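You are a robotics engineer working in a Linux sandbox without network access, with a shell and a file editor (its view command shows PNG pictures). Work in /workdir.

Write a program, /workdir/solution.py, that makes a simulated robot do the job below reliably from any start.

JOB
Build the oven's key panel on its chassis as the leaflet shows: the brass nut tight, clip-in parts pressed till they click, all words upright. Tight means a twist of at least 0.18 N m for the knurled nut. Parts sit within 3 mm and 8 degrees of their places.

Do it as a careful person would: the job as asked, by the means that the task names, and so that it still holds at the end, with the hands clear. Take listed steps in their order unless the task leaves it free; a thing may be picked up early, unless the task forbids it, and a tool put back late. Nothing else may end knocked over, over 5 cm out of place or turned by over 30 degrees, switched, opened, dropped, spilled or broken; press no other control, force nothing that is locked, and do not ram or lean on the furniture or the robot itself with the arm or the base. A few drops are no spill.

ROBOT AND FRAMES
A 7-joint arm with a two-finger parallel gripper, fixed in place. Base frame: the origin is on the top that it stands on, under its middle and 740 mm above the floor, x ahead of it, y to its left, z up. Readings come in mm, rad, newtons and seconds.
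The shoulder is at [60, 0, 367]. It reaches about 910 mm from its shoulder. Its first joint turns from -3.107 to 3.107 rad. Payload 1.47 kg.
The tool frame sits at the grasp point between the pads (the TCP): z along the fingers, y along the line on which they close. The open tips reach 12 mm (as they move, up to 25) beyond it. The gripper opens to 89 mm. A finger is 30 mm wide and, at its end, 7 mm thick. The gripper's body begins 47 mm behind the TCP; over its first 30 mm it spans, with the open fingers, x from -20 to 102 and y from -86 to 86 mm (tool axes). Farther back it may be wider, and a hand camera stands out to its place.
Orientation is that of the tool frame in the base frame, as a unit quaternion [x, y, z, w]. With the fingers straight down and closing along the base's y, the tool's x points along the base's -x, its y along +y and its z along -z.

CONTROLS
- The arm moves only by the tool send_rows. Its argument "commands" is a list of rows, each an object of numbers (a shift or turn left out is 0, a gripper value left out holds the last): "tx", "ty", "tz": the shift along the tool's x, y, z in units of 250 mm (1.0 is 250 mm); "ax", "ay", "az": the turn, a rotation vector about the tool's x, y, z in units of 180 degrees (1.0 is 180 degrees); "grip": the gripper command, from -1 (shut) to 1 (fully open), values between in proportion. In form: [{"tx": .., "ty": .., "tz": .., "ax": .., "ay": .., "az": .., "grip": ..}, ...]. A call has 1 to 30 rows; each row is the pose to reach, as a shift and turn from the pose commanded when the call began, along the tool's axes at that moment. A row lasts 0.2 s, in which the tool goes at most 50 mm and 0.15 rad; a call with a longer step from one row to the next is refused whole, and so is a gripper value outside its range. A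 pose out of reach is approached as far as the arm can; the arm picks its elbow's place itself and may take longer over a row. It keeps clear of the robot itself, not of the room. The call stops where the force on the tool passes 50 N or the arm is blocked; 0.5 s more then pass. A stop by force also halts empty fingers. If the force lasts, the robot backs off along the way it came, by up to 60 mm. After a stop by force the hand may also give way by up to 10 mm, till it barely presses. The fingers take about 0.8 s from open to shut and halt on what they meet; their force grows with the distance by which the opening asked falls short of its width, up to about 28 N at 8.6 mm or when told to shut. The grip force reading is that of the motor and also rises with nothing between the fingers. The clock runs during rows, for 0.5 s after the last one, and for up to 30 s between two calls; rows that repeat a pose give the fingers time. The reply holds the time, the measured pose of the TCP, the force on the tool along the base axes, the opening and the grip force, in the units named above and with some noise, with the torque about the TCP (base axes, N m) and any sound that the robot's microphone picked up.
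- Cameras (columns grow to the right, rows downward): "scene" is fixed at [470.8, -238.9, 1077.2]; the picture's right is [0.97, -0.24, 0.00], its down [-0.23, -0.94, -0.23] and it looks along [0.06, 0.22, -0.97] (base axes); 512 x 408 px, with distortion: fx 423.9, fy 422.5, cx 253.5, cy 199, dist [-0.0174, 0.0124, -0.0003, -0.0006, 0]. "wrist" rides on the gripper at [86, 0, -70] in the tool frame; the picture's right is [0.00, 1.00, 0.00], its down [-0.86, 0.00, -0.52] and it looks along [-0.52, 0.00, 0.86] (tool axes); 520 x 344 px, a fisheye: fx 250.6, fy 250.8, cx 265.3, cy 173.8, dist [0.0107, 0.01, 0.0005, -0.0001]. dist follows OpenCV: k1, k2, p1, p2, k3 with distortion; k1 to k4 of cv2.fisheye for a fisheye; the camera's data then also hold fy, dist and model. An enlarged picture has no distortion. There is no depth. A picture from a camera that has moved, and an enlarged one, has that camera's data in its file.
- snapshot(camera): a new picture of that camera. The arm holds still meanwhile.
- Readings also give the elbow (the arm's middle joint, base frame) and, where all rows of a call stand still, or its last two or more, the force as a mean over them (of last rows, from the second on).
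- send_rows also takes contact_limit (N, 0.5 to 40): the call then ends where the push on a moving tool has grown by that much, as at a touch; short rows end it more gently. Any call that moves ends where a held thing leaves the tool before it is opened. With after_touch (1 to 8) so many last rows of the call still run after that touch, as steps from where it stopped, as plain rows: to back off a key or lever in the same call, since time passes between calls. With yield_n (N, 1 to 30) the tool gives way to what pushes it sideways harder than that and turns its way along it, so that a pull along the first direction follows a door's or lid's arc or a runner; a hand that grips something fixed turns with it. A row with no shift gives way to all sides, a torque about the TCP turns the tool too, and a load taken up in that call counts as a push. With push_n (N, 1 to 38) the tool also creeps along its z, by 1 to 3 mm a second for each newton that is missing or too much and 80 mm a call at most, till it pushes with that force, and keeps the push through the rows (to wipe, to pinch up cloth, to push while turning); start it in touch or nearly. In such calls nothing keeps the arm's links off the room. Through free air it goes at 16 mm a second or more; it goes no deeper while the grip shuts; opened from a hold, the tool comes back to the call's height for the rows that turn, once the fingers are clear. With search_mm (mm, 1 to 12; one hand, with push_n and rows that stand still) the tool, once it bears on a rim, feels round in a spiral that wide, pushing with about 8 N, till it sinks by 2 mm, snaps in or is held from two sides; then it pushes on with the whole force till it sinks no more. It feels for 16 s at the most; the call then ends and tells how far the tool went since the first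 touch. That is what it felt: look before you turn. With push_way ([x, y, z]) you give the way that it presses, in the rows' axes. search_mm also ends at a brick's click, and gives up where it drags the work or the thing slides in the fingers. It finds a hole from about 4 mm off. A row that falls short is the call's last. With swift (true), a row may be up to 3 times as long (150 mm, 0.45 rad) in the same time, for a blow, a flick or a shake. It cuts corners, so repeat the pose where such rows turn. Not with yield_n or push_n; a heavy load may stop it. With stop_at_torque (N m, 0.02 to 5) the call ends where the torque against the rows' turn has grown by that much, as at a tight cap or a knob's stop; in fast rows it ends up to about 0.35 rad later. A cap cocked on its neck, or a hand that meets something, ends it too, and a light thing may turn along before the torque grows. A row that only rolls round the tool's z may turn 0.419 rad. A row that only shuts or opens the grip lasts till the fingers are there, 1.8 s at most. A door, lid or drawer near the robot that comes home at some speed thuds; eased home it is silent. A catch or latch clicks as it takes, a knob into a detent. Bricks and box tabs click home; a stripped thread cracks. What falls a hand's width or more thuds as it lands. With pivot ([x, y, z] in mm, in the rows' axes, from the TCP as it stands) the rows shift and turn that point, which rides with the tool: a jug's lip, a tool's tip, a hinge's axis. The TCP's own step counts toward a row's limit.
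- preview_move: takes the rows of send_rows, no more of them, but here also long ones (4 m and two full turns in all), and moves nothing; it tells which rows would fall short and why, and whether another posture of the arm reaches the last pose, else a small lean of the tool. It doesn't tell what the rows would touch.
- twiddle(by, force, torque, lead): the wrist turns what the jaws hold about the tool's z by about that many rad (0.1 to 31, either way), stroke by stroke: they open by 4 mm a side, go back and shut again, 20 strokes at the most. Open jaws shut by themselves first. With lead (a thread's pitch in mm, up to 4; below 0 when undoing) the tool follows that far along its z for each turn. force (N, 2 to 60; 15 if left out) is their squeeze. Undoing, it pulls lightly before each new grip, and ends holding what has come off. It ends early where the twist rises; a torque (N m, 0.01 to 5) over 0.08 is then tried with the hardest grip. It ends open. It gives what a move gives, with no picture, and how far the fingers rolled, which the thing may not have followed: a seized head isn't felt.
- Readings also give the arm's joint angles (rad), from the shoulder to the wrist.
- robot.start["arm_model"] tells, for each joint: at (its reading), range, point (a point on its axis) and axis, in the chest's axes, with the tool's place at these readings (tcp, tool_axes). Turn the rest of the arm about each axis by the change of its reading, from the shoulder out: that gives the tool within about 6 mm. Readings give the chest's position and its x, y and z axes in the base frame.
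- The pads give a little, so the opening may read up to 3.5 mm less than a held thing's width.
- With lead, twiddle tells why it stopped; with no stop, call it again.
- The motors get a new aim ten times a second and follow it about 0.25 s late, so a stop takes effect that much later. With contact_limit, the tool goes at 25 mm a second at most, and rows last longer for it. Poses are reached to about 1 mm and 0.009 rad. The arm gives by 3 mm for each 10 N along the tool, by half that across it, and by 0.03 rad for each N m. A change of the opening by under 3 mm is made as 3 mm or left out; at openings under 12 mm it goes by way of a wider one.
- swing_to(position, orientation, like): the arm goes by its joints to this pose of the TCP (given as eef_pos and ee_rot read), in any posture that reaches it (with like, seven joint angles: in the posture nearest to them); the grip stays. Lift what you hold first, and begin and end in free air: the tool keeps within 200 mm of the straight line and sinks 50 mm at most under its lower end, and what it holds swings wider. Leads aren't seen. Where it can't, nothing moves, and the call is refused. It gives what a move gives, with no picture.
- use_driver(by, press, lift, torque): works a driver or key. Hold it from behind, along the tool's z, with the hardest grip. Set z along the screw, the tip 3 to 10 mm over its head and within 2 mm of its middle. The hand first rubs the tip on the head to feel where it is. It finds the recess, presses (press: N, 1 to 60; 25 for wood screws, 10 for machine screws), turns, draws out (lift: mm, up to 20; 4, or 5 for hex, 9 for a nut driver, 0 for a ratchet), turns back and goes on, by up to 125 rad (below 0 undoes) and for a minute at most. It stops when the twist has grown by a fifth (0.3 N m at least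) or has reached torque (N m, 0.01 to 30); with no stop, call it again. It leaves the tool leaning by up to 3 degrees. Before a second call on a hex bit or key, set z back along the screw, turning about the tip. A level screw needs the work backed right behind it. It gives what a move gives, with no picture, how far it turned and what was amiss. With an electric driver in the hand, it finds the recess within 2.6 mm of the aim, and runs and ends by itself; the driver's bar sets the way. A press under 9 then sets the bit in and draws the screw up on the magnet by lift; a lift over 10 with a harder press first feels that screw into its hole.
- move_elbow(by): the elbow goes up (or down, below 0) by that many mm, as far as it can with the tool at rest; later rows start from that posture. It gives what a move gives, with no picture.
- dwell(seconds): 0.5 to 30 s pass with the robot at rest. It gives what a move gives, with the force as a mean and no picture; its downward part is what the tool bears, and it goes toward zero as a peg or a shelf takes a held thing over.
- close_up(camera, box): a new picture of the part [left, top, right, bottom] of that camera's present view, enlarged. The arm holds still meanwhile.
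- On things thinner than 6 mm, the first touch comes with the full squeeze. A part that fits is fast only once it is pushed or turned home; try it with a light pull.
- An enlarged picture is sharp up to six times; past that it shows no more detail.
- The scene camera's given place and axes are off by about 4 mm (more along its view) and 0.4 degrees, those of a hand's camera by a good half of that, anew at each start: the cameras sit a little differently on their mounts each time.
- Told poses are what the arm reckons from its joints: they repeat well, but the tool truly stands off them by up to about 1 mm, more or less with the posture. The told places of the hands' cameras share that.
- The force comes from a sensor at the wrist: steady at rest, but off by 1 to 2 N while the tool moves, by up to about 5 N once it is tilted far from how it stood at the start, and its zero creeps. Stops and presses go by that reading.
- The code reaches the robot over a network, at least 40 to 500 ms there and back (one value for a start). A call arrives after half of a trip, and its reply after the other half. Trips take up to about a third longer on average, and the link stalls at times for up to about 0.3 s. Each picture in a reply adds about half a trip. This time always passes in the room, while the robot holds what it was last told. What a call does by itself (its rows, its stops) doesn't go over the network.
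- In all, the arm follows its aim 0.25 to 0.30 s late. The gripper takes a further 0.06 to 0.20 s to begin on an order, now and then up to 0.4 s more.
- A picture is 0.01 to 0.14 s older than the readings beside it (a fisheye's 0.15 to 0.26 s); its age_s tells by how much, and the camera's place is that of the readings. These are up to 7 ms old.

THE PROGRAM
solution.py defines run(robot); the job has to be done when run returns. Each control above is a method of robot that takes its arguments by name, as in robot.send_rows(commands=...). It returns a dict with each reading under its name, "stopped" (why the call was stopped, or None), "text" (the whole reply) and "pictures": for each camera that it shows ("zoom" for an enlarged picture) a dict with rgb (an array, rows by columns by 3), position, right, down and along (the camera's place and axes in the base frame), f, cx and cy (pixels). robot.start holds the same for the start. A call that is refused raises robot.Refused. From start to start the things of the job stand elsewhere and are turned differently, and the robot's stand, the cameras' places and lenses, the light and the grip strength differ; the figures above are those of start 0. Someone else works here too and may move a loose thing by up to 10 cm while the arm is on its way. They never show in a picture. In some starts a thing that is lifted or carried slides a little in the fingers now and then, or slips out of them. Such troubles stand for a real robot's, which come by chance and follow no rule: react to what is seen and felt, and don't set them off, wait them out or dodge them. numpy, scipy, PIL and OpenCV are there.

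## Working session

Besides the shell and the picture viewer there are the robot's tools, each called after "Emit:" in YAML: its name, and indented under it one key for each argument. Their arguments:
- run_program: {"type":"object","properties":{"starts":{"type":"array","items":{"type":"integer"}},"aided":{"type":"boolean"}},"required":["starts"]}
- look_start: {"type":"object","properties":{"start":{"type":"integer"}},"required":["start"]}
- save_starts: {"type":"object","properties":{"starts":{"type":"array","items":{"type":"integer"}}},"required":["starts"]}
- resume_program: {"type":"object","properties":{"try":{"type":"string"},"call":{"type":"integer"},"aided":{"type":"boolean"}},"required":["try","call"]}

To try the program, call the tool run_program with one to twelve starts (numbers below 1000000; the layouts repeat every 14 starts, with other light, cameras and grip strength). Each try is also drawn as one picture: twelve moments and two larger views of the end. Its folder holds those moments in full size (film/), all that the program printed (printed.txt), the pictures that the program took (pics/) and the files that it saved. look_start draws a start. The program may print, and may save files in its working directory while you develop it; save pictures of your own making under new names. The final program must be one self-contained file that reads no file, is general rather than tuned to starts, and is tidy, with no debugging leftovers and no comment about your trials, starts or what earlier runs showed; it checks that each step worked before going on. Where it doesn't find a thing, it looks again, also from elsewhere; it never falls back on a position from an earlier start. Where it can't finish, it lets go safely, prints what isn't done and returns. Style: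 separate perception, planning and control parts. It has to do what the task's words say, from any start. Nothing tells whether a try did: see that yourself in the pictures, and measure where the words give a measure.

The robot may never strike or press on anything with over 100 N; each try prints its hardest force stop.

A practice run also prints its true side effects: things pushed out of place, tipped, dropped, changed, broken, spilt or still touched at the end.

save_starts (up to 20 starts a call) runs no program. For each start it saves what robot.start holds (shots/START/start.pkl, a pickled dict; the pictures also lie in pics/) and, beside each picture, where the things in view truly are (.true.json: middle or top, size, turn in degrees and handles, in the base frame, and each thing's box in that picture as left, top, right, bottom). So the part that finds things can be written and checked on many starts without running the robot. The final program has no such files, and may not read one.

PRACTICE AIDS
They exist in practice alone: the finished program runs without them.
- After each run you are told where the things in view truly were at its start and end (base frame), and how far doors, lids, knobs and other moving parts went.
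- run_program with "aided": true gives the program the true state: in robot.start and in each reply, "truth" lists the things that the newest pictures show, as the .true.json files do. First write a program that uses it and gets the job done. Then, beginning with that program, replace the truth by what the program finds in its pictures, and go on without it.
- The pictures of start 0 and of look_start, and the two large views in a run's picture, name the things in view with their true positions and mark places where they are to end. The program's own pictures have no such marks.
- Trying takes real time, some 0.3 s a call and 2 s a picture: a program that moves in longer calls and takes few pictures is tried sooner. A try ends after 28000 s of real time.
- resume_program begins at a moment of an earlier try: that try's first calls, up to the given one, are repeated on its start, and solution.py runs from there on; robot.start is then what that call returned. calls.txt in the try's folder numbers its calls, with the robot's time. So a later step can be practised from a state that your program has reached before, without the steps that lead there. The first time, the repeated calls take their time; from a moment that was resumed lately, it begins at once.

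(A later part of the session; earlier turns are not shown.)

View /workdir/runs/003_start0/film.png

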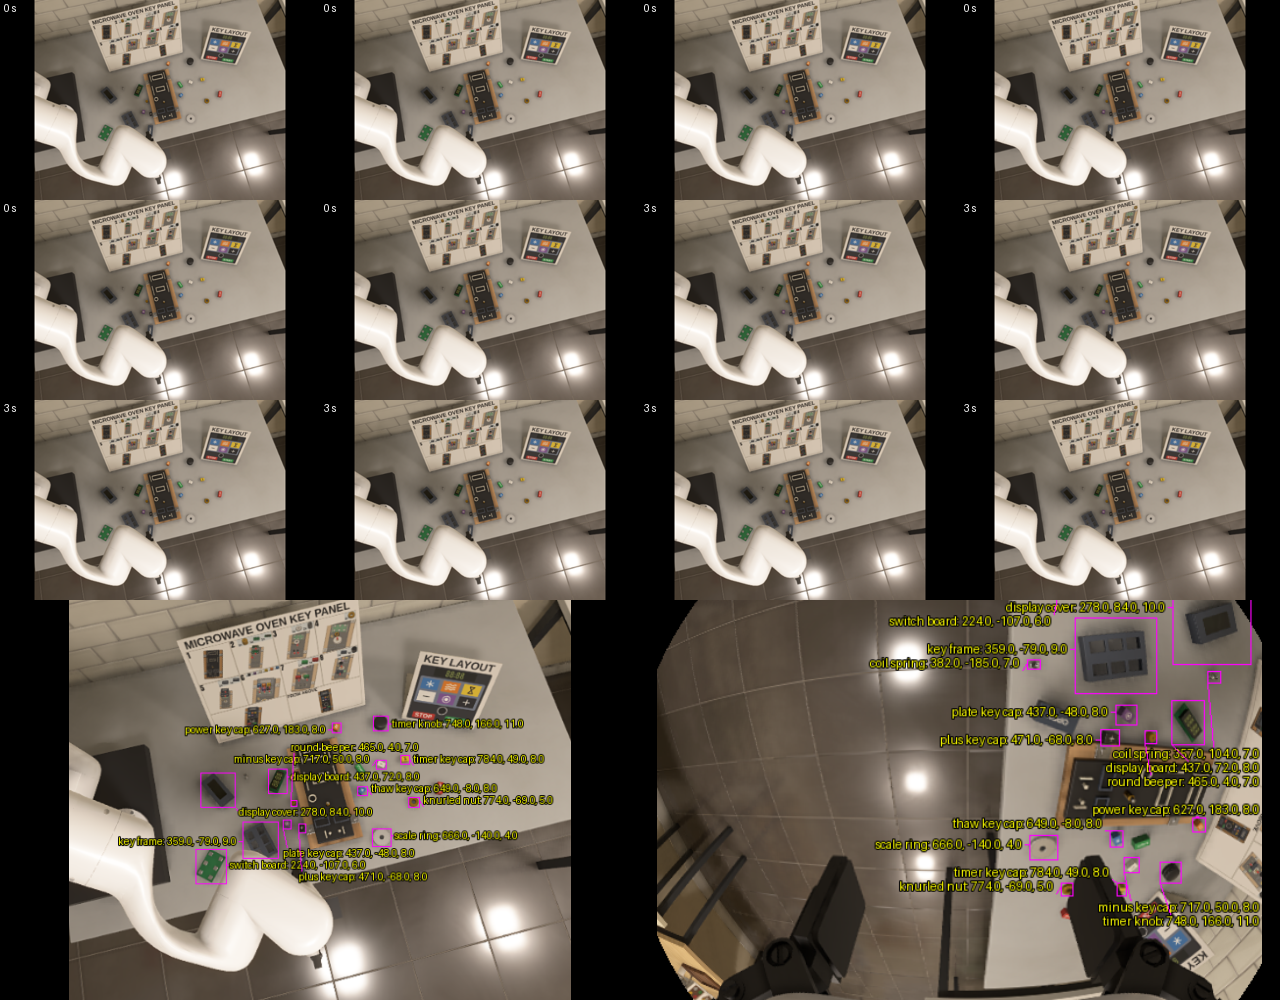

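```bash
cd /workdir; cat > mont.py <<'EOF'
import sys,cv2,numpy as np
def mont(files,out,cols=3,scale=1.0,label=True):
    ims=[cv2.imread(f) if isinstance(f,str) else f for f in files]
    ims=[cv2.resize(i,None,fx=scale,fy=scale,interpolation=cv2.INTER_CUBIC if scale>1 else cv2.INTER_AREA) for i in ims]
    h=max(i.shape[0] for i in ims); w=max(i.shape[1] for i in ims)
    rows=(len(ims)+cols-1)//cols
    M=np.zeros((rows*h,cols*w,3),np.uint8)
    for k,i in enumerate(ims):
        if label and isinstance(files[k],str): cv2.putText(i,files[k].split('/')[-1][:-4],(3,14),0,0.5,(0,255,255),1)
        M[k//cols*h:k//cols*h+i.shape[0],k%cols*w:k%cols*w+i.shape[1]]=i
    cv2.imwrite(out,M)
if __name__=='__main__':
    mont(sys.argv[4:],sys.argv[1],int(sys.argv[2]),float(sys.argv[3]))
EOF
python3 mont.py v/a.png 4 1 runs/003_start0/leaf_?.png runs/003_start0/layout.png runs/003_start0/chassis.png
```

```text
(no output)
```

View /workdir/v/a.png

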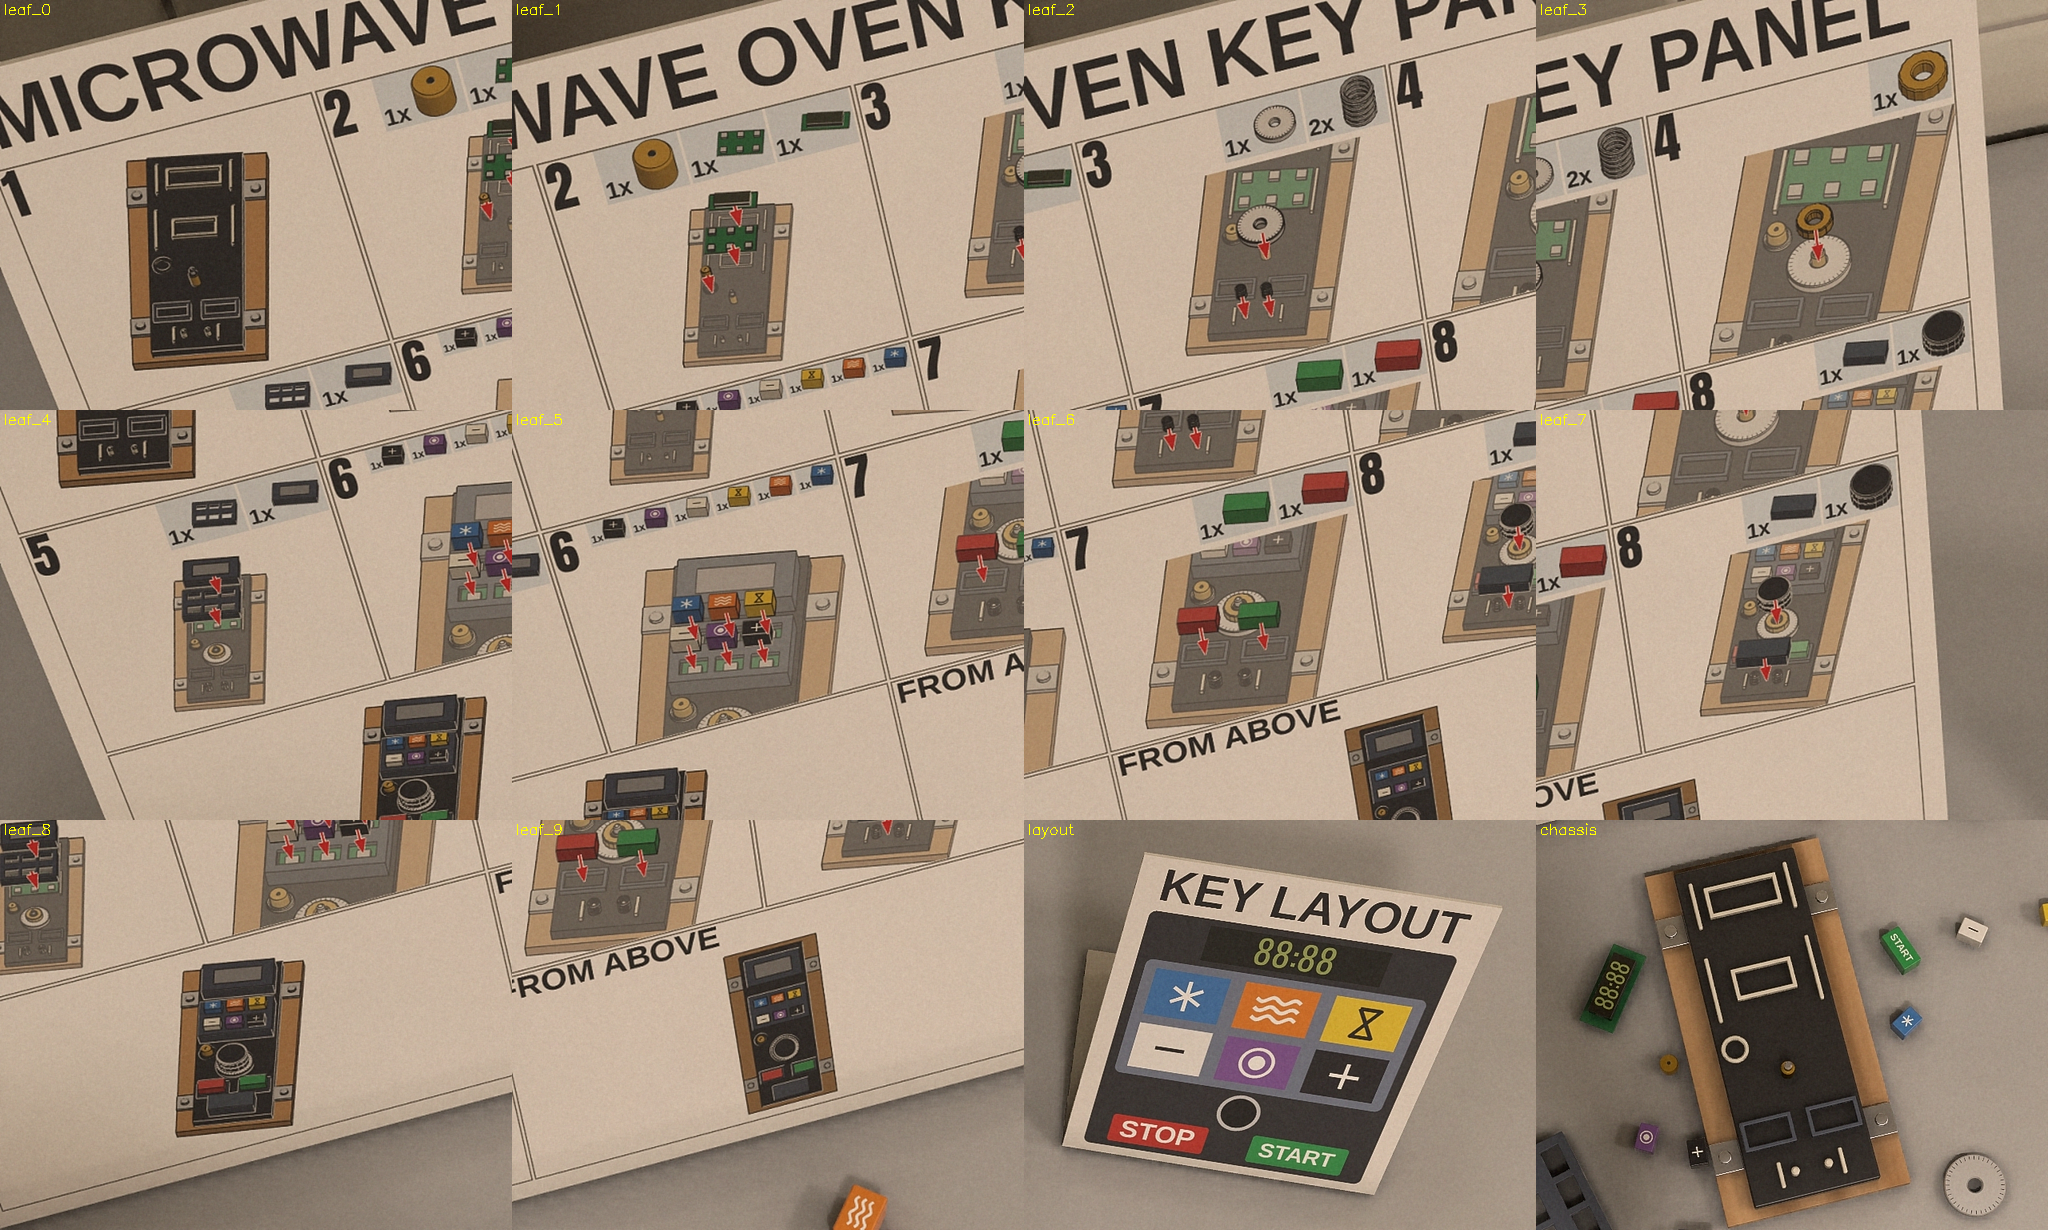

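```bash
cd /workdir; cat > solution.py <<'EOF'
import numpy as np, cv2, pickle, time
from scipy.spatial.transform import Rotation as R
def quat(yaw, tilt=0):
    return (R.from_euler('z',yaw,degrees=True)*R.from_quat([0,1,0,0])*R.from_euler('y',tilt,degrees=True))
LOG=[]
def show(tag,r):
    print('---',tag, time.time()); print(r['text']); print(list(r.keys()), list(r['pictures'].keys()))
def run(robot):
    st={'r':robot.start}
    def move(p,rot,grip=None):
        r=st['r']; p0=np.array(r['eef_pos']); R0=R.from_quat(r['ee_rot'])
        d=R0.inv().apply(np.array(p)-p0); w=(R0.inv()*rot).as_rotvec()
        n=int(max(1,np.ceil(np.linalg.norm(d)/45),np.ceil(np.linalg.norm(w)/0.14)))
        rows=[dict(zip(['tx','ty','tz','ax','ay','az'],map(float,np.r_[d/250,w/np.pi]*k/n))) for k in range(1,n+1)]
        if grip is not None:
            for x in rows: x['grip']=grip
        st['r']=robot.send_rows(commands=rows); show('move %s'%(p,),st['r'])
    def swing(p,rot,like):
        st['r']=robot.swing_to(position=list(p),orientation=[float(a) for a in rot.as_quat()],like=like); show('swing',st['r'])
    def zoom(tag,c,k):
        w=520/k/2;h=344/k/2
        r=robot.close_up(camera='wrist',box=[int(c[0]-w),int(c[1]-h),int(c[0]+w),int(c[1]+h)])
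        LOG.append((tag,r['pictures']['zoom'],st['r']['eef_pos'],st['r']['ee_rot'])); print(tag,time.time(),r['text'])
    swing([480,0,250],quat(180),[0,0,0,1.5,0,1.5,0])
    r=robot.snapshot(camera='scene'); show('snap',r)
    r=robot.snapshot(camera='wrist'); show('snap',r)
    # chassis looks
    for i,y in enumerate([-80,0,80]):
        move([500,y,110],quat(180))
        r=robot.snapshot(camera='wrist'); LOG.append(('w%d'%i,r['pictures']['wrist'],st['r']['eef_pos'],st['r']['ee_rot']))
        zoom('c%d'%i,(265,130),2.5)
    move([550,0,110],quat(180),grip=-1)
    r=robot.snapshot(camera='wrist')
    move([550,0,110],quat(180),grip=-1)
    r=robot.snapshot(camera='wrist')
    zoom('fingers',(265,260),3)
    pickle.dump(LOG,open('log.pkl','wb'))
EOF
```

```text
(no output)
```

Emit:
run_program:
  starts: [0]

```text
start 0: the program ran to its end; ended at 13 s after 17 calls; force stops 0; side effects: none; picture: runs/004_start0/film.png
truly, at the start (base frame, mm): scale ring middle [666.0, -140.0, 4.0], turned -133.0 degrees; coil spring middle [357.0, 104.0, 7.0], turned -128.0 degrees; coil spring middle [382.0, -185.0, 7.0], turned 143.0 degrees; display board middle [437.0, 72.0, 8.0], turned 54.0 degrees; display cover middle [278.0, 84.0, 10.0], turned 118.0 degrees; switch board middle [224.0, -107.0, 6.0], turned 50.0 degrees; key frame middle [359.0, -79.0, 9.0], turned 104.0 degrees; thaw key cap middle [649.0, -8.0, 8.0], turned -150.0 degrees; power key cap middle [627.0, 183.0, 8.0], turned 52.0 degrees; timer key cap middle [784.0, 49.0, 8.0], turned -6.0 degrees; minus key cap middle [717.0, 50.0, 8.0], turned 141.0 degrees; plate key cap middle [437.0, -48.0, 8.0], turned -118.0 degrees; plus key cap middle [471.0, -68.0, 8.0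], turned -94.0 degrees; round beeper middle [465.0, 4.0, 7.0], turned -56.0 degrees; knurled nut middle [774.0, -69.0, 5.0], turned -44.0 degrees; timer knob middle [748.0, 166.0, 11.0], turned -39.0 degrees
truly, at the end (base frame, mm): scale ring middle [666.0, -140.0, 4.0], turned -133.0 degrees; coil spring middle [357.0, 104.0, 7.0], turned -128.0 degrees; coil spring middle [382.0, -185.0, 7.0], turned 143.0 degrees; display board middle [437.0, 72.0, 8.0], turned 54.0 degrees; display cover middle [278.0, 84.0, 10.0], turned 118.0 degrees; switch board middle [224.0, -107.0, 6.0], turned 50.0 degrees; key frame middle [359.0, -79.0, 9.0], turned 104.0 degrees; thaw key cap middle [649.0, -8.0, 8.0], turned -150.0 degrees; power key cap middle [627.0, 183.0, 8.0], turned 52.0 degrees; timer key cap middle [784.0, 49.0, 8.0], turned -6.0 degrees; minus key cap middle [717.0, 50.0, 8.0], turned 141.0 degrees; plate key cap middle [437.0, -48.0, 8.0], turned -118.0 degrees; plus key cap middle [471.0, -68.0, 8.0], turned -94.0 degrees; knurled nut middle [774.0, -69.0, 5.0], turned -44.0 degrees; timer knob middle [748.0, 166.0, 11.0], turned -39.0 degrees; stop key cap middle [851.0, -51.0, 9.0], turned 66.0 degrees
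[0.0, 1.0, 0.0], [0.0, 0.0, 1.0]]
['stopped', 'text', 'time', 'eef_pos', 'ee_rot', 'wrist_force', 'ft_torque', 'opening', 'grasp_force', 'joint angles', 'elbow', "joints allow a turn about the tool's z of", 'chest position', 'chest axes', 'pictures'] []
c1 1798168552.1127586 2.20 times; it has an f, cx and cy of its own
--- move [500, 80, 110] 1798168552.8423169
time: 8.8
eef_pos: [500.9, 79.7, 110.3]
ee_rot: [1.0, -0.001, -0.001, 0.0]
wrist_force: [0.6, -0.2, 0.0]
ft_torque: [0.03, 0.05, -0.01]
opening: 88.9
grasp_force: 0.0
joint angles: [0.175, 0.337, 0.003, 2.328, -0.003, 0.478, 0.183]
elbow: [204.1, 25.9, 626.0]
joints allow a turn about the tool's z of: [3.665, -4.014]
chest position: [-0.1, -0.1, 367.1]
chest axes: [[1.0, 0.0, 0.0], [0.0, 1.0, 0.0], [0.0, 0.0, 1.0]]
['stopped', 'text', 'time', 'eef_pos', 'ee_rot', 'wrist_force', 'ft_torque', 'opening', 'grasp_force', 'joint angles', 'elbow', "joints allow a turn about the tool's z of", 'chest position', 'chest axes', 'pictures'] []
c2 1798168556.0668359 2.20 times; it has an f, cx and cy of its own
--- move [550, 0, 110] 1798168557.2661746
time: 11.0
eef_pos: [549.8, -0.1, 110.2]
ee_rot: [1.0, -0.001, 0.0, 0.0]
wrist_force: [0.0, 0.1, 0.4]
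ft_torque: [-0.02, 0.0, -0.01]
opening: 0.0
grasp_force: 21.9
joint angles: [0.023, 0.435, -0.023, 2.166, 0.021, 0.541, -0.014]
elbow: [230.8, 3.1, 610.9]
joints allow a turn about the tool's z of: [3.84, -3.84]
chest position: [-0.1, -0.1, 367.1]
chest axes: [[1.0, 0.0, 0.0], [0.0, 1.0, 0.0], [0.0, 0.0, 1.0]]
['stopped', 'text', 'time', 'eef_pos', 'ee_rot', 'wrist_force', 'ft_torque', 'opening', 'grasp_force', 'joint angles', 'elbow', "joints allow a turn about the tool's z of", 'chest position', 'chest axes', 'pictures'] []
--- move [550, 0, 110] 1798168559.4142988
time: 12.2
eef_pos: [549.7, -0.0, 110.2]
ee_rot: [1.0, -0.001, 0.0, 0.0]
wrist_force: [-0.1, 0.1, 0.1]
ft_torque: [-0.01, -0.01, -0.01]
opening: 0.0
grasp_force: 22.0
joint angles: [0.023, 0.435, -0.023, 2.166, 0.021, 0.541, -0.014]
elbow: [230.8, 3.1, 610.9]
joints allow a turn about the tool's z of: [3.84, -3.84]
chest position: [-0.1, -0.1, 367.1]
chest axes: [[1.0, 0.0, 0.0], [0.0, 1.0, 0.0], [0.0, 0.0, 1.0]]
['stopped', 'text', 'time', 'eef_pos', 'ee_rot', 'wrist_force', 'ft_torque', 'opening', 'grasp_force', 'joint angles', 'elbow', "joints allow a turn about the tool's z of", 'chest position', 'chest axes', 'pictures'] []
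fingers 1798168562.3505595 2.57 times; it has an f, cx and cy of its own
```

```bash
cd /workdir; grep -v '^\[' runs/004_start0/printed.txt | grep -v chest| cut -c1-300 | head -70; ls runs/004_start0/pics; cat runs/004_start0/pics/003*.json; python3 mont.py v/a.png 4 1 runs/004_start0/pics/0*[1-9]_*.png runs/004_start0/pics/010*png
```

```text
--- swing 1798168540.289921
time: 3.6
eef_pos: [479.8, 0.5, 249.6]
ee_rot: [1.0, 0.0, -0.001, 0.0]
wrist_force: [-0.1, 0.0, 0.2]
ft_torque: [0.0, -0.02, 0.0]
opening: 88.9
grasp_force: 0.1
joint angles: [-0.101, -0.059, 0.101, 2.346, 0.007, 0.857, -0.005]
elbow: [95.1, 2.0, 662.9]
--- snap 1798168541.7284265
taken
--- snap 1798168543.616252
taken
--- move [500, -80, 110] 1798168544.7652397
time: 5.6
eef_pos: [501.4, -80.0, 110.7]
ee_rot: [1.0, -0.002, -0.002, -0.001]
wrist_force: [0.3, -0.1, 0.3]
ft_torque: [0.01, 0.04, 0.01]
opening: 88.9
grasp_force: 0.1
joint angles: [-0.115, 0.339, -0.061, 2.325, 0.047, 0.483, -0.213]
elbow: [205.1, -19.8, 626.0]
joints allow a turn about the tool's z of: [4.014, -3.665]
c0 1798168547.9446478 2.20 times; it has an f, cx and cy of its own
--- move [500, 0, 110] 1798168548.871399
time: 7.2
eef_pos: [498.3, -0.3, 109.2]
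ee_rot: [1.0, 0.002, 0.003, 0.002]
wrist_force: [-0.2, -0.3, 0.1]
ft_torque: [0.04, -0.02, 0.0]
opening: 88.9
grasp_force: 0.1
joint angles: [0.035, 0.314, -0.033, 2.374, 0.014, 0.447, -0.012]
elbow: [201.1, 2.8, 628.9]
joints allow a turn about the tool's z of: [3.84, -3.84]
c1 1798168552.1127586 2.20 times; it has an f, cx and cy of its own
--- move [500, 80, 110] 1798168552.8423169
time: 8.8
eef_pos: [500.9, 79.7, 110.3]
ee_rot: [1.0, -0.001, -0.001, 0.0]
wrist_force: [0.6, -0.2, 0.0]
ft_torque: [0.03, 0.05, -0.01]
opening: 88.9
grasp_force: 0.0
joint angles: [0.175, 0.337, 0.003, 2.328, -0.003, 0.478, 0.183]
elbow: [204.1, 25.9, 626.0]
joints allow a turn about the tool's z of: [3.665, -4.014]
c2 1798168556.0668359 2.20 times; it has an f, cx and cy of its own
--- move [550, 0, 110] 1798168557.2661746
time: 11.0
eef_pos: [549.8, -0.1, 110.2]
ee_rot: [1.0, -0.001, 0.0, 0.0]
wrist_force: [0.0, 0.1, 0.4]
ft_torque: [-0.02, 0.0, -0.01]
opening: 0.0
grasp_force: 21.9
joint angles: [0.023, 0.435, -0.023, 2.166, 0.021, 0.541, -0.014]
elbow: [230.8, 3.1, 610.9]
joints allow a turn about the tool's z of: [3.84, -3.84]
--- move [550, 0, 110] 1798168559.4142988
time: 12.2
eef_pos: [549.7, -0.0, 110.2]
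ee_rot: [1.0, -0.001, 0.0, 0.0]
wrist_force: [-0.1, 0.1, 0.1]
ft_torque: [-0.01, -0.01, -0.01]
opening: 0.0
grasp_force: 22.0
joint angles: [0.023, 0.435, -0.023, 2.166, 0.021, 0.541, -0.014]
000_scene.json
000_scene.png
000_wrist.json
000_wrist.png
002_scene.json
002_scene.png
003_wrist.json
003_wrist.png
005_wrist.json
005_wrist.png
006_zoom.json
006_zoom.png
008_wrist.json
008_wrist.png
009_zoom.json
009_zoom.png
011_wrist.json
011_wrist.png
013_zoom.json
013_zoom.png
015_wrist.json
015_wrist.png
017_wrist.json
017_wrist.png
018_zoom.json
018_zoom.png
{"position": [565.9, -0.3, 320.6], "right": [-0.0017, -1.0, 0.0011], "down": [-0.8548, 0.0021, 0.519], "along": [-0.519, 0.0, -0.8548], "f": 250.6, "cx": 265.3, "cy": 173.8, "fy": 250.8, "dist": [0.0107, 0.01, 0.0005, -0.0001], "model": "fisheye", "age_s": 0.187}[ WARN:0@0.074] global loadsave.cpp:275 findDecoder imread_('runs/004_start0/pics/010*png'): can't open/read file: check file path/integrity
Traceback (most recent call last):
  File "/workdir/mont.py", line 13, in <module>
    mont(sys.argv[4:],sys.argv[1],int(sys.argv[2]),float(sys.argv[3]))
    ~~~~^^^^^^^^^^^^^^^^^^^^^^^^^^^^^^^^^^^^^^^^^^^^^^^^^^^^^^^^^^^^^^
  File "/workdir/mont.py", line 4, in mont
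    ims=[cv2.resize(i,None,fx=scale,fy=scale,interpolation=cv2.INTER_CUBIC if scale>1 else cv2.INTER_AREA) for i in ims]
         ~~~~~~~~~~^^^^^^^^^^^^^^^^^^^^^^^^^^^^^^^^^^^^^^^^^^^^^^^^^^^^^^^^^^^^^^^^^^^^^^^^^^^^^^^^^^^^^^^
cv2.error: OpenCV(4.12.0) /io/opencv/modules/imgproc/src/resize.cpp:4208: error: (-215:Assertion failed) !ssize.empty() in function 'resize'
```

View /workdir/v/a.png

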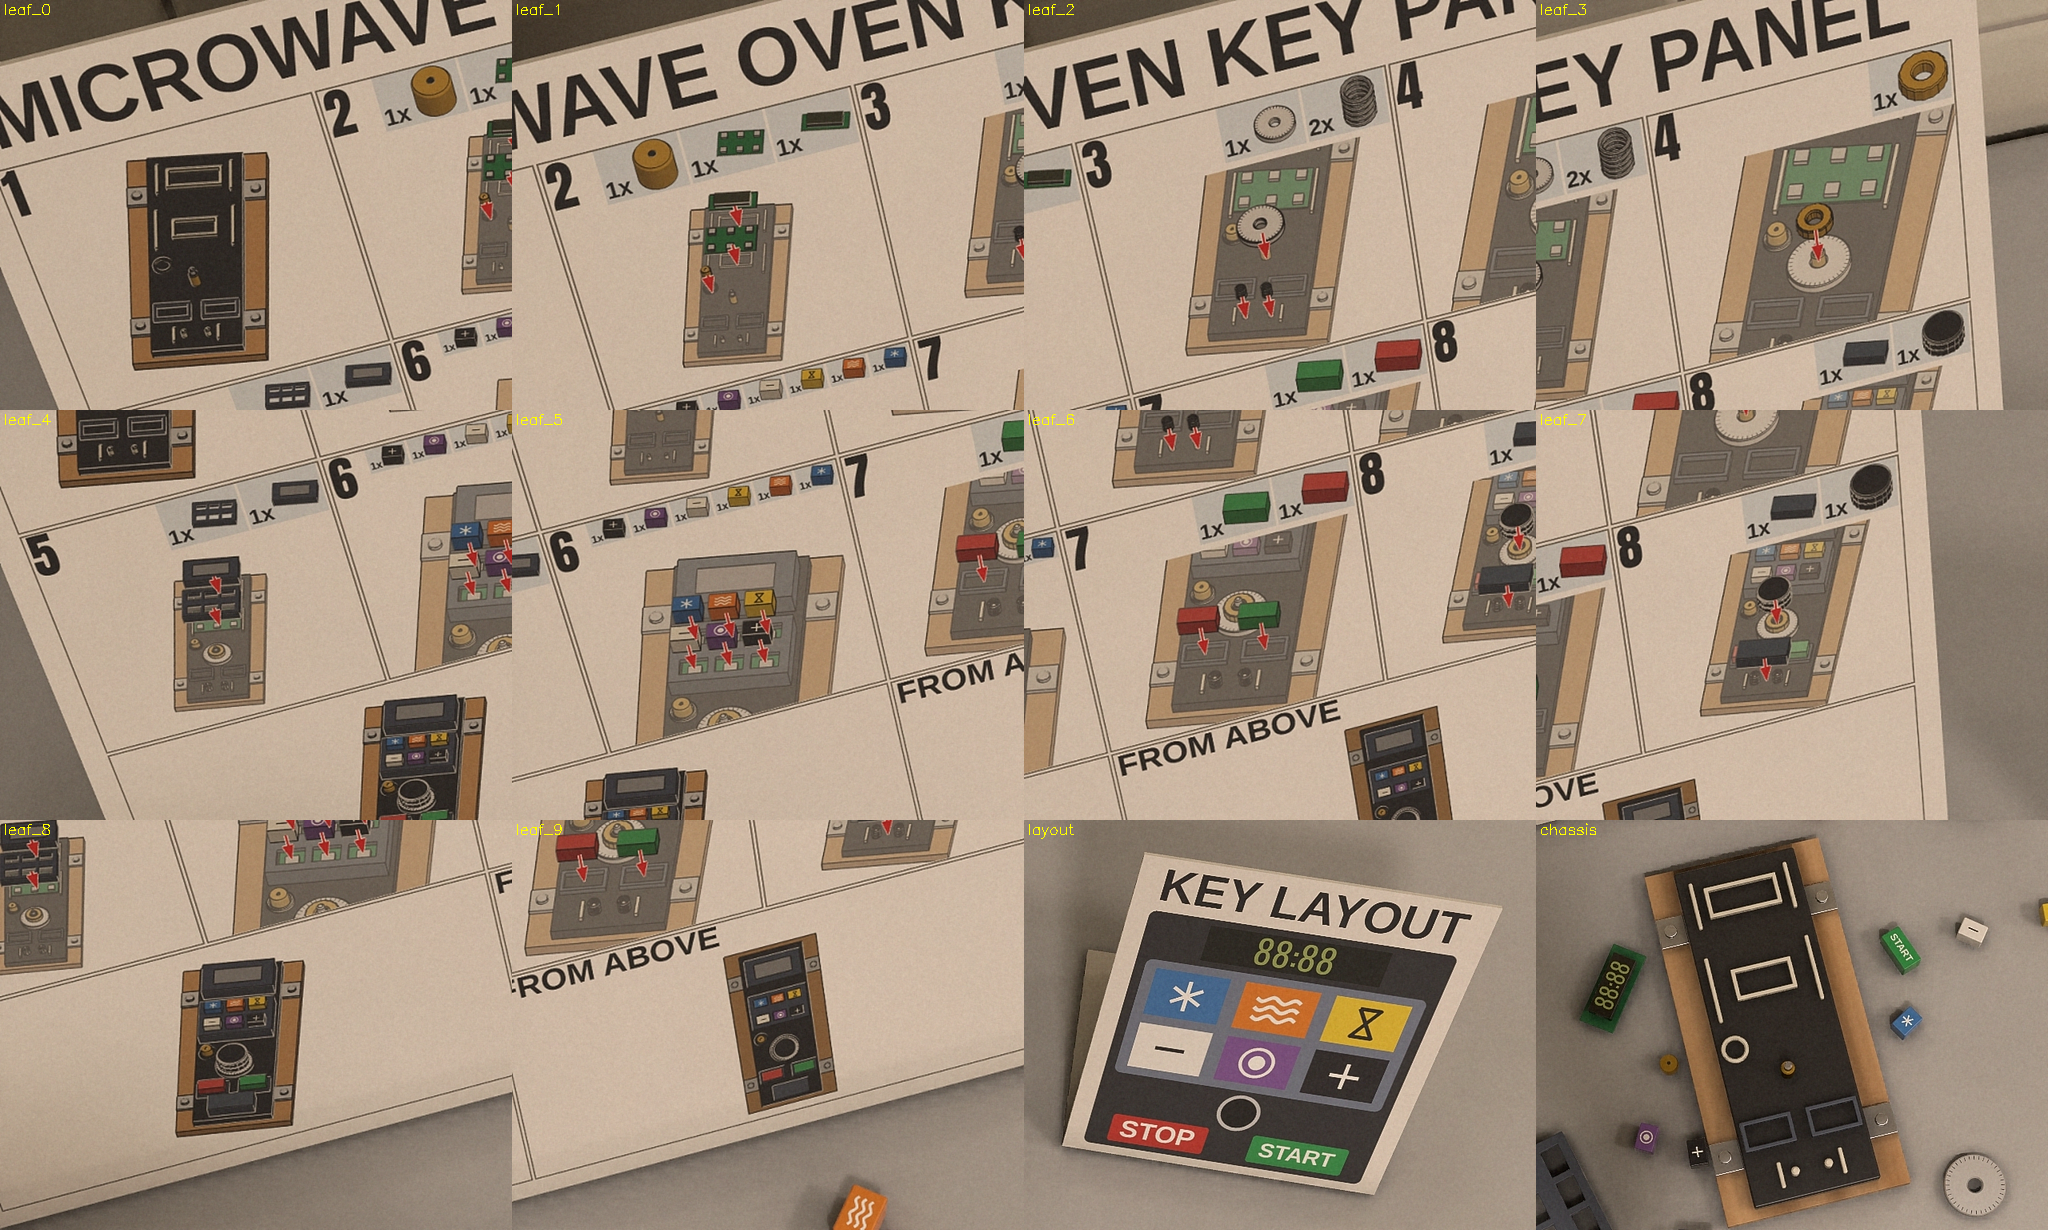

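```bash
cd /workdir; python3 mont.py v/a.png 4 1 $(ls runs/004_start0/pics/*.png | tail -n +3); cat runs/004_start0/pics/005_wrist.json; echo; cat runs/004_start0/pics/006_zoom.json
```

```text
{"position": [586.7, -80.6, 181.0], "right": [-0.0029, -1.0, -0.0001], "down": [-0.8541, 0.0025, 0.5201], "along": [-0.5201, 0.0016, -0.8541], "f": 250.6, "cx": 265.3, "cy": 173.8, "fy": 250.8, "dist": [0.0107, 0.01, 0.0005, -0.0001], "model": "fisheye", "age_s": 0.159}
{"position": [586.7, -80.5, 181.3], "right": [-0.0027, -1.0, 0.0005], "down": [-0.8546, 0.0026, 0.5193], "along": [-0.5193, 0.001, -0.8546], "f": 550.1, "cx": 260.8, "cy": 372.5, "age_s": 0.155}
```

View /workdir/v/a.png

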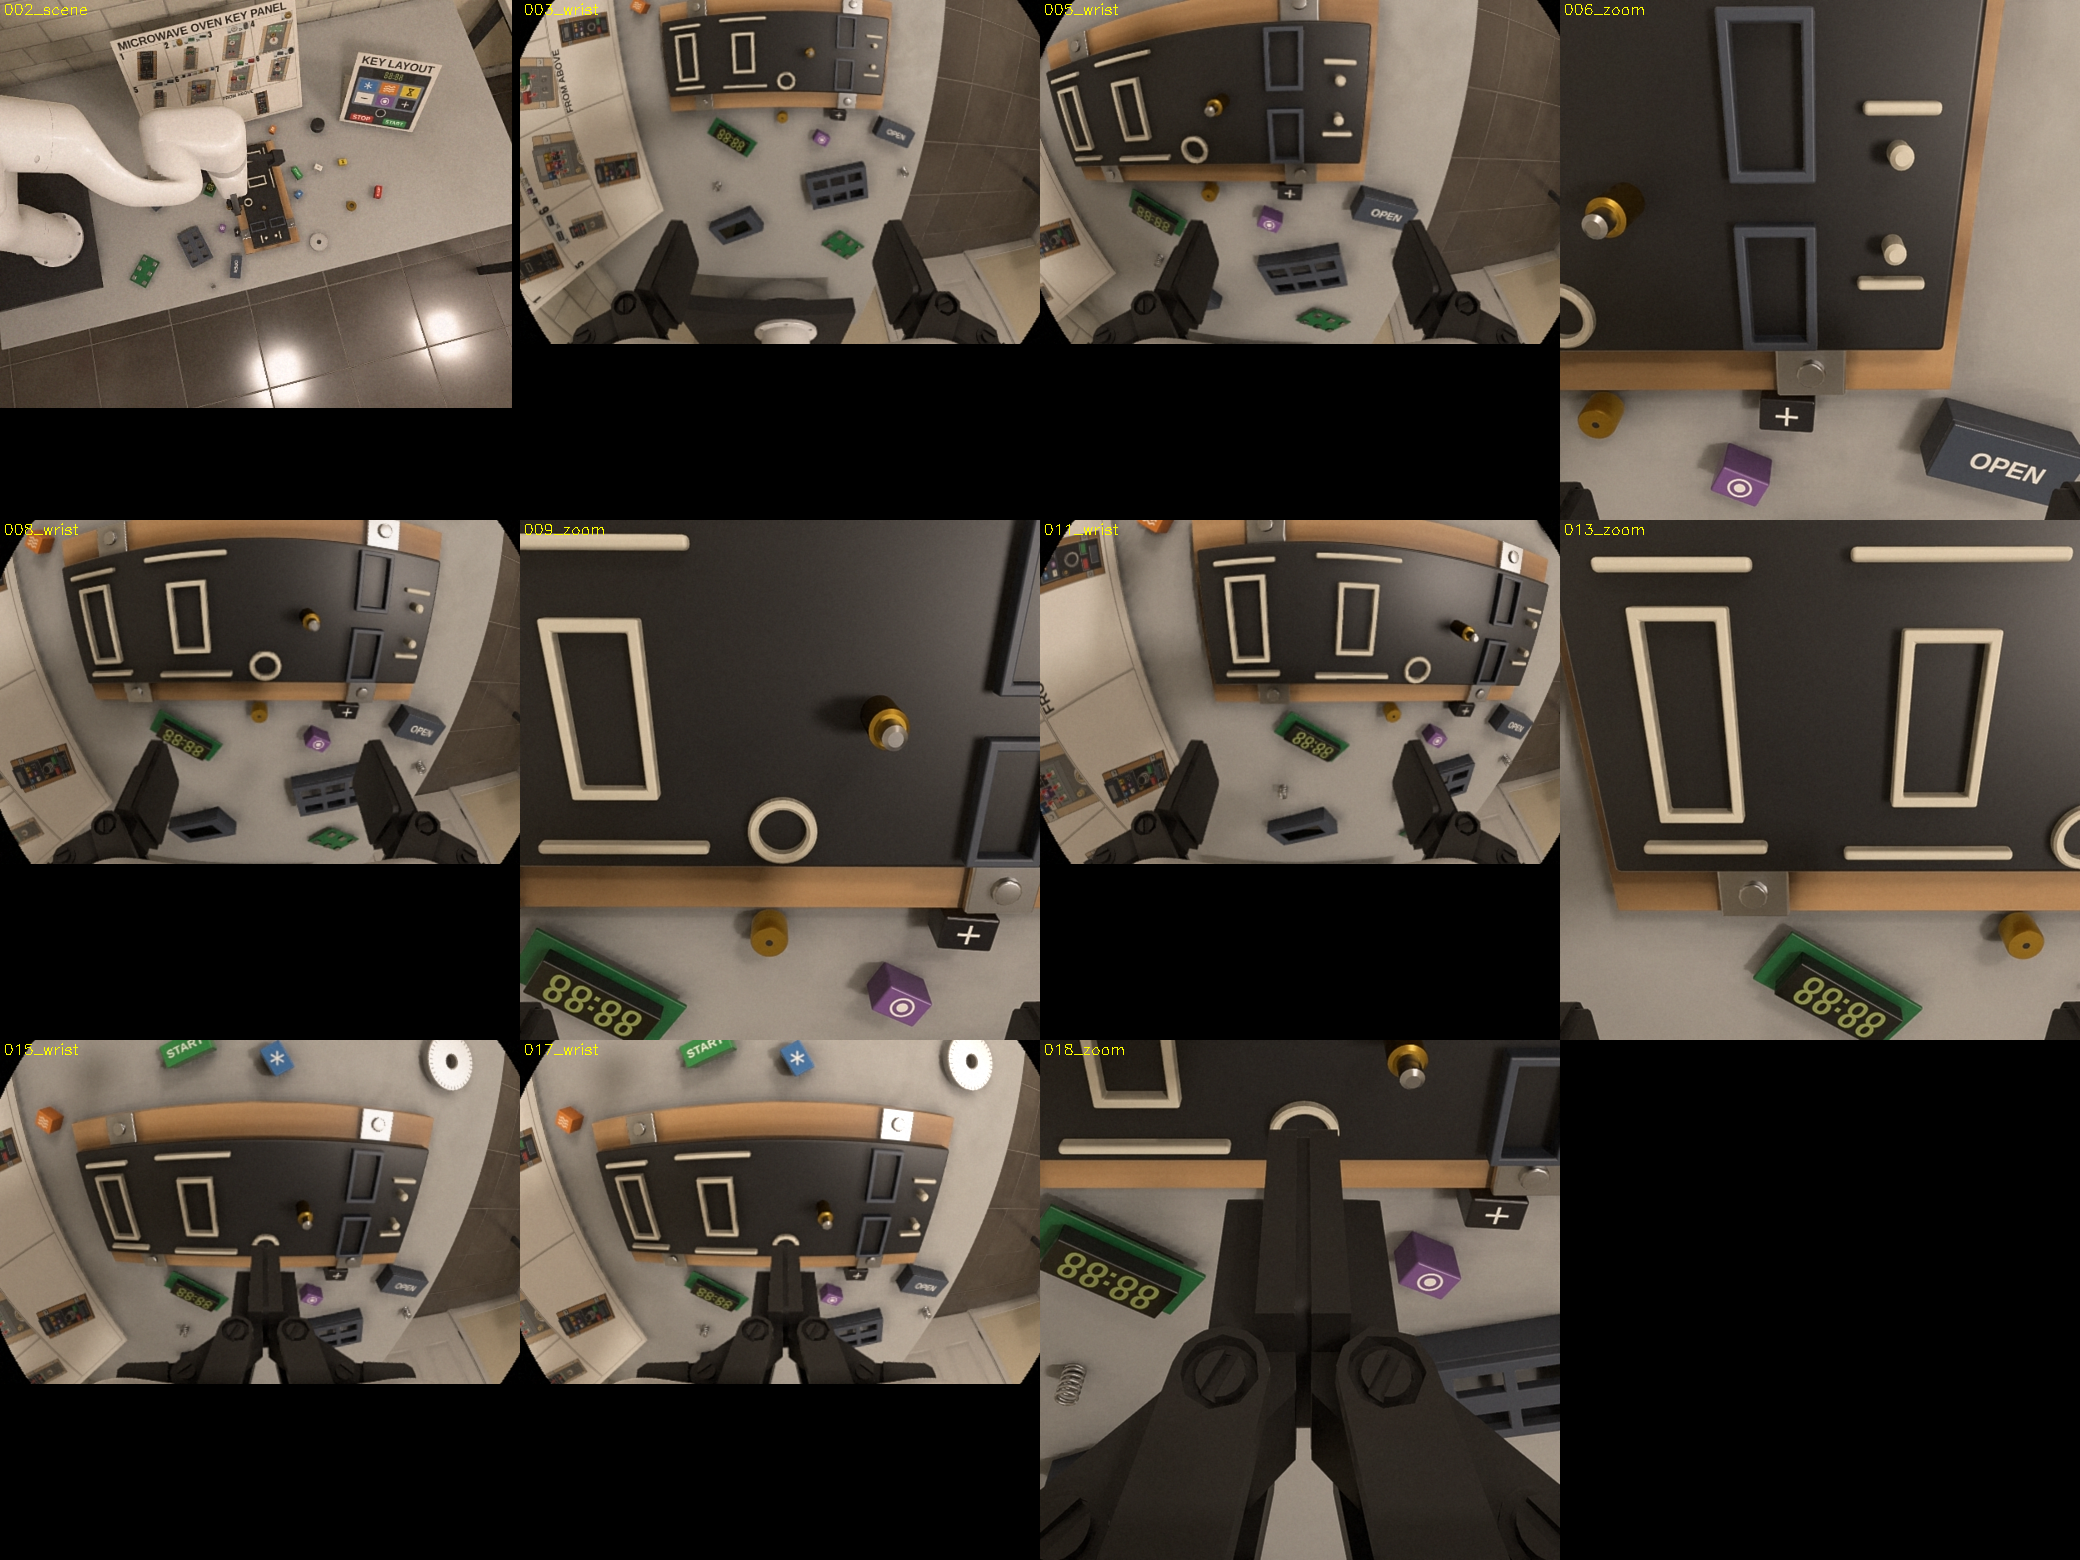

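```bash
cd /workdir; mkdir -p dev; cat > dev/base.py <<'EOF'
import numpy as np, cv2, pickle, time
from scipy.spatial.transform import Rotation as R
def down(yaw, tilt=0):
    """yaw: base direction (deg) of the tool's x (camera side)"""
    return R.from_euler('z',yaw,degrees=True)*R.from_quat([1,0,0,0])*R.from_euler('y',tilt,degrees=True)
def tip(o): return 12+np.sqrt(55**2-(o/2-9.035)**2)-42.04
FK=np.array([0.0107,0.01,0.0005,-0.0001])
class Arm:
    def __init__(s,robot):
        s.robot=robot; s.r=robot.start; s.sync(); s.log=[]; s.truth={}; s.note(s.r); s.verbose=True
    def sync(s):
        s.p=np.array(s.r['eef_pos'],float); s.R=R.from_quat(s.r['ee_rot'])
    def note(s,r):
        for t in r.get('truth') or []:
            key=t['name']
            if key=='coil spring':
                for k in ('spring0','spring1'):
                    if k not in s.truth or np.hypot(*(np.array(s.truth[k]['centre'][:2])-t['centre'][:2]))<5: key=k;break
            s.truth[key]=t
    def say(s,tag):
        r=s.r
        extra=[l for l in r['text'].split('\n') if l.split(':')[0] not in ('time','eef_pos','ee_rot','wrist_force','ft_torque','opening','grasp_force','joint angles','elbow','chest position','chest axes',"joints allow a turn about the tool's z of")]
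        if s.verbose: print('%-14s t=%.1f p=%s err=%s rerr=%s F=%s T=%s o=%.1f g=%.1f %s %s'%(tag,r['time'],r['eef_pos'],np.round(np.array(r['eef_pos'])-s.p,1),np.round(np.degrees((R.from_quat(r['ee_rot'])*s.R.inv()).as_rotvec()),1),r['wrist_force'],r['ft_torque'],r['opening'],r['grasp_force'],r['stopped'],extra))
    def move(s,p=None,rot=None,grip=None,step=45,rstep=0.14,hold=0,tag='move',**kw):
        p=s.p if p is None else np.array(p,float); rot=s.R if rot is None else rot
        d=s.R.inv().apply(p-s.p); w=(s.R.inv()*rot).as_rotvec()
        n=int(max(1,np.ceil(np.linalg.norm(d)/step),np.ceil(np.linalg.norm(w)/rstep)))
        if n+hold>30:
            s.move(s.p+(p-s.p)/2,s.R*R.from_rotvec(w/2),grip,step,rstep,0,tag,**kw)
            return s.move(p,rot,grip,step,rstep,hold,tag,**kw)
        rows=[dict(zip(['tx','ty','tz','ax','ay','az'],map(float,np.r_[d/250,w/np.pi]*min(k,n)/n))) for k in range(1,n+hold+1)]
        if grip is not None:
            for x in rows: x['grip']=float(grip/44.5-1)
        s.r=s.robot.send_rows(commands=rows,**kw); s.p=p; s.R=rot
        s.say(tag)
        if s.r['stopped'] or 'push_n' in kw: s.sync()
        return s.r
    def swing(s,p,rot,like=None):
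        kw={} if like is None else {'like':[float(a) for a in like]}
        s.r=s.robot.swing_to(position=[float(a) for a in p],orientation=[float(a) for a in rot.as_quat()],**kw); s.p=np.array(p,float); s.R=rot; s.say('swing')
    def go(s,p,yaw,tilt=0):
        q1=np.arctan2(p[1],p[0]); q7=(q1-np.radians(yaw)+np.pi)%(2*np.pi)-np.pi
        s.swing(p,down(yaw,tilt),[q1,0.4,0,2.0,0,0.7,np.clip(q7,-3,3)])
    def dwell(s,t=0.5):
        s.r=s.robot.dwell(seconds=t); s.say('dwell')
    def keep(s,tag,r,cam):
        s.note(r); s.log.append(dict(tag=tag,pic=r['pictures'][cam],p=s.r['eef_pos'],q=s.r['ee_rot'],cp=s.p.copy(),cq=s.R.as_quat(),o=s.r['opening'],j=s.r['joint angles'],truth=r.get('truth')))
        return r['pictures'][cam]
    def snap(s,tag,cam='wrist'):
        return s.keep(tag,s.robot.snapshot(camera=cam),cam)
    def zoom(s,tag,P,rad):
        P=np.array(P,float); t=s.R.inv().apply(P-s.p)-np.array([85.7,0,-70.9])
        c=np.array([t[1],-0.855*t[0]-0.519*t[2],-0.519*t[0]+0.855*t[2]])
        th=np.arctan2(np.hypot(c[0],c[1]),c[2]); rr=th*(1+FK[0]*th**2+FK[1]*th**4)*250.6/max(np.hypot(c[0],c[1]),1e-9)
        u,v=265.3+c[0]*rr,173.8+c[1]*rr; h=max(rad/np.linalg.norm(c)*250.6,20)
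        box=[int(max(0,u-h)),int(max(0,v-h)),int(min(519,u+h)),int(min(343,v+h))]
        return s.keep(tag,s.robot.close_up(camera='wrist',box=box),'zoom')
    def szoom(s,tag,P,rad):
        c=s.robot.start['pictures']['scene']; d=np.array(P)-c['position']; z=d@c['along']
        u,v=c['cx']+c['f']*(d@c['right'])/z,c['cy']+c['f']*(d@c['down'])/z; h=rad/z*c['f']
        box=[int(max(0,u-h)),int(max(0,v-h)),int(min(511,u+h)),int(min(407,v+h))]
        return s.keep(tag,s.robot.close_up(camera='scene',box=box),'zoom')
    def dump(s): pickle.dump(s.log,open('log.pkl','wb'))
EOF
cat > dev/e1.py <<'EOF'
def run(robot):
    a=Arm(robot)
    try:
        a.go([300,-100,250],0); a.snap('s','scene'); a.snap('w')
        a.go([520,0,250],0); a.snap('w')
        a.go([720,0,250],0); a.snap('w')
        print(a.truth)
        for name,t in list(a.truth.items()):
            c=np.array(t['centre']); 
            if 'key cap' in name and name.split()[0] in ('power','timer','minus','plate','plus'): ks=[0]
            else: ks=[0,1,2,3]
            for k in ks:
                yaw=t['yaw']+90*k
                d=np.array([np.cos(np.radians(yaw)),np.sin(np.radians(yaw)),0])
                rad=max(t['size'][:2])*0.5+9
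                try:
                    a.go(np.r_[c[:2],85]-d*70,yaw); a.dwell(); a.zoom('%s|%d|top'%(name,k),c,rad)
                    if k<2:
                        a.move(np.r_[c[:2],70]+d*45,hold=3); a.zoom('%s|%d|obl'%(name,k),c,rad)
                        a.move(np.r_[a.p[:2],110])
                except robot.Refused as e: print(name,k,e)
    finally: a.dump()
EOF
cat dev/base.py dev/e1.py > solution.py
```

```text
(no output)
```

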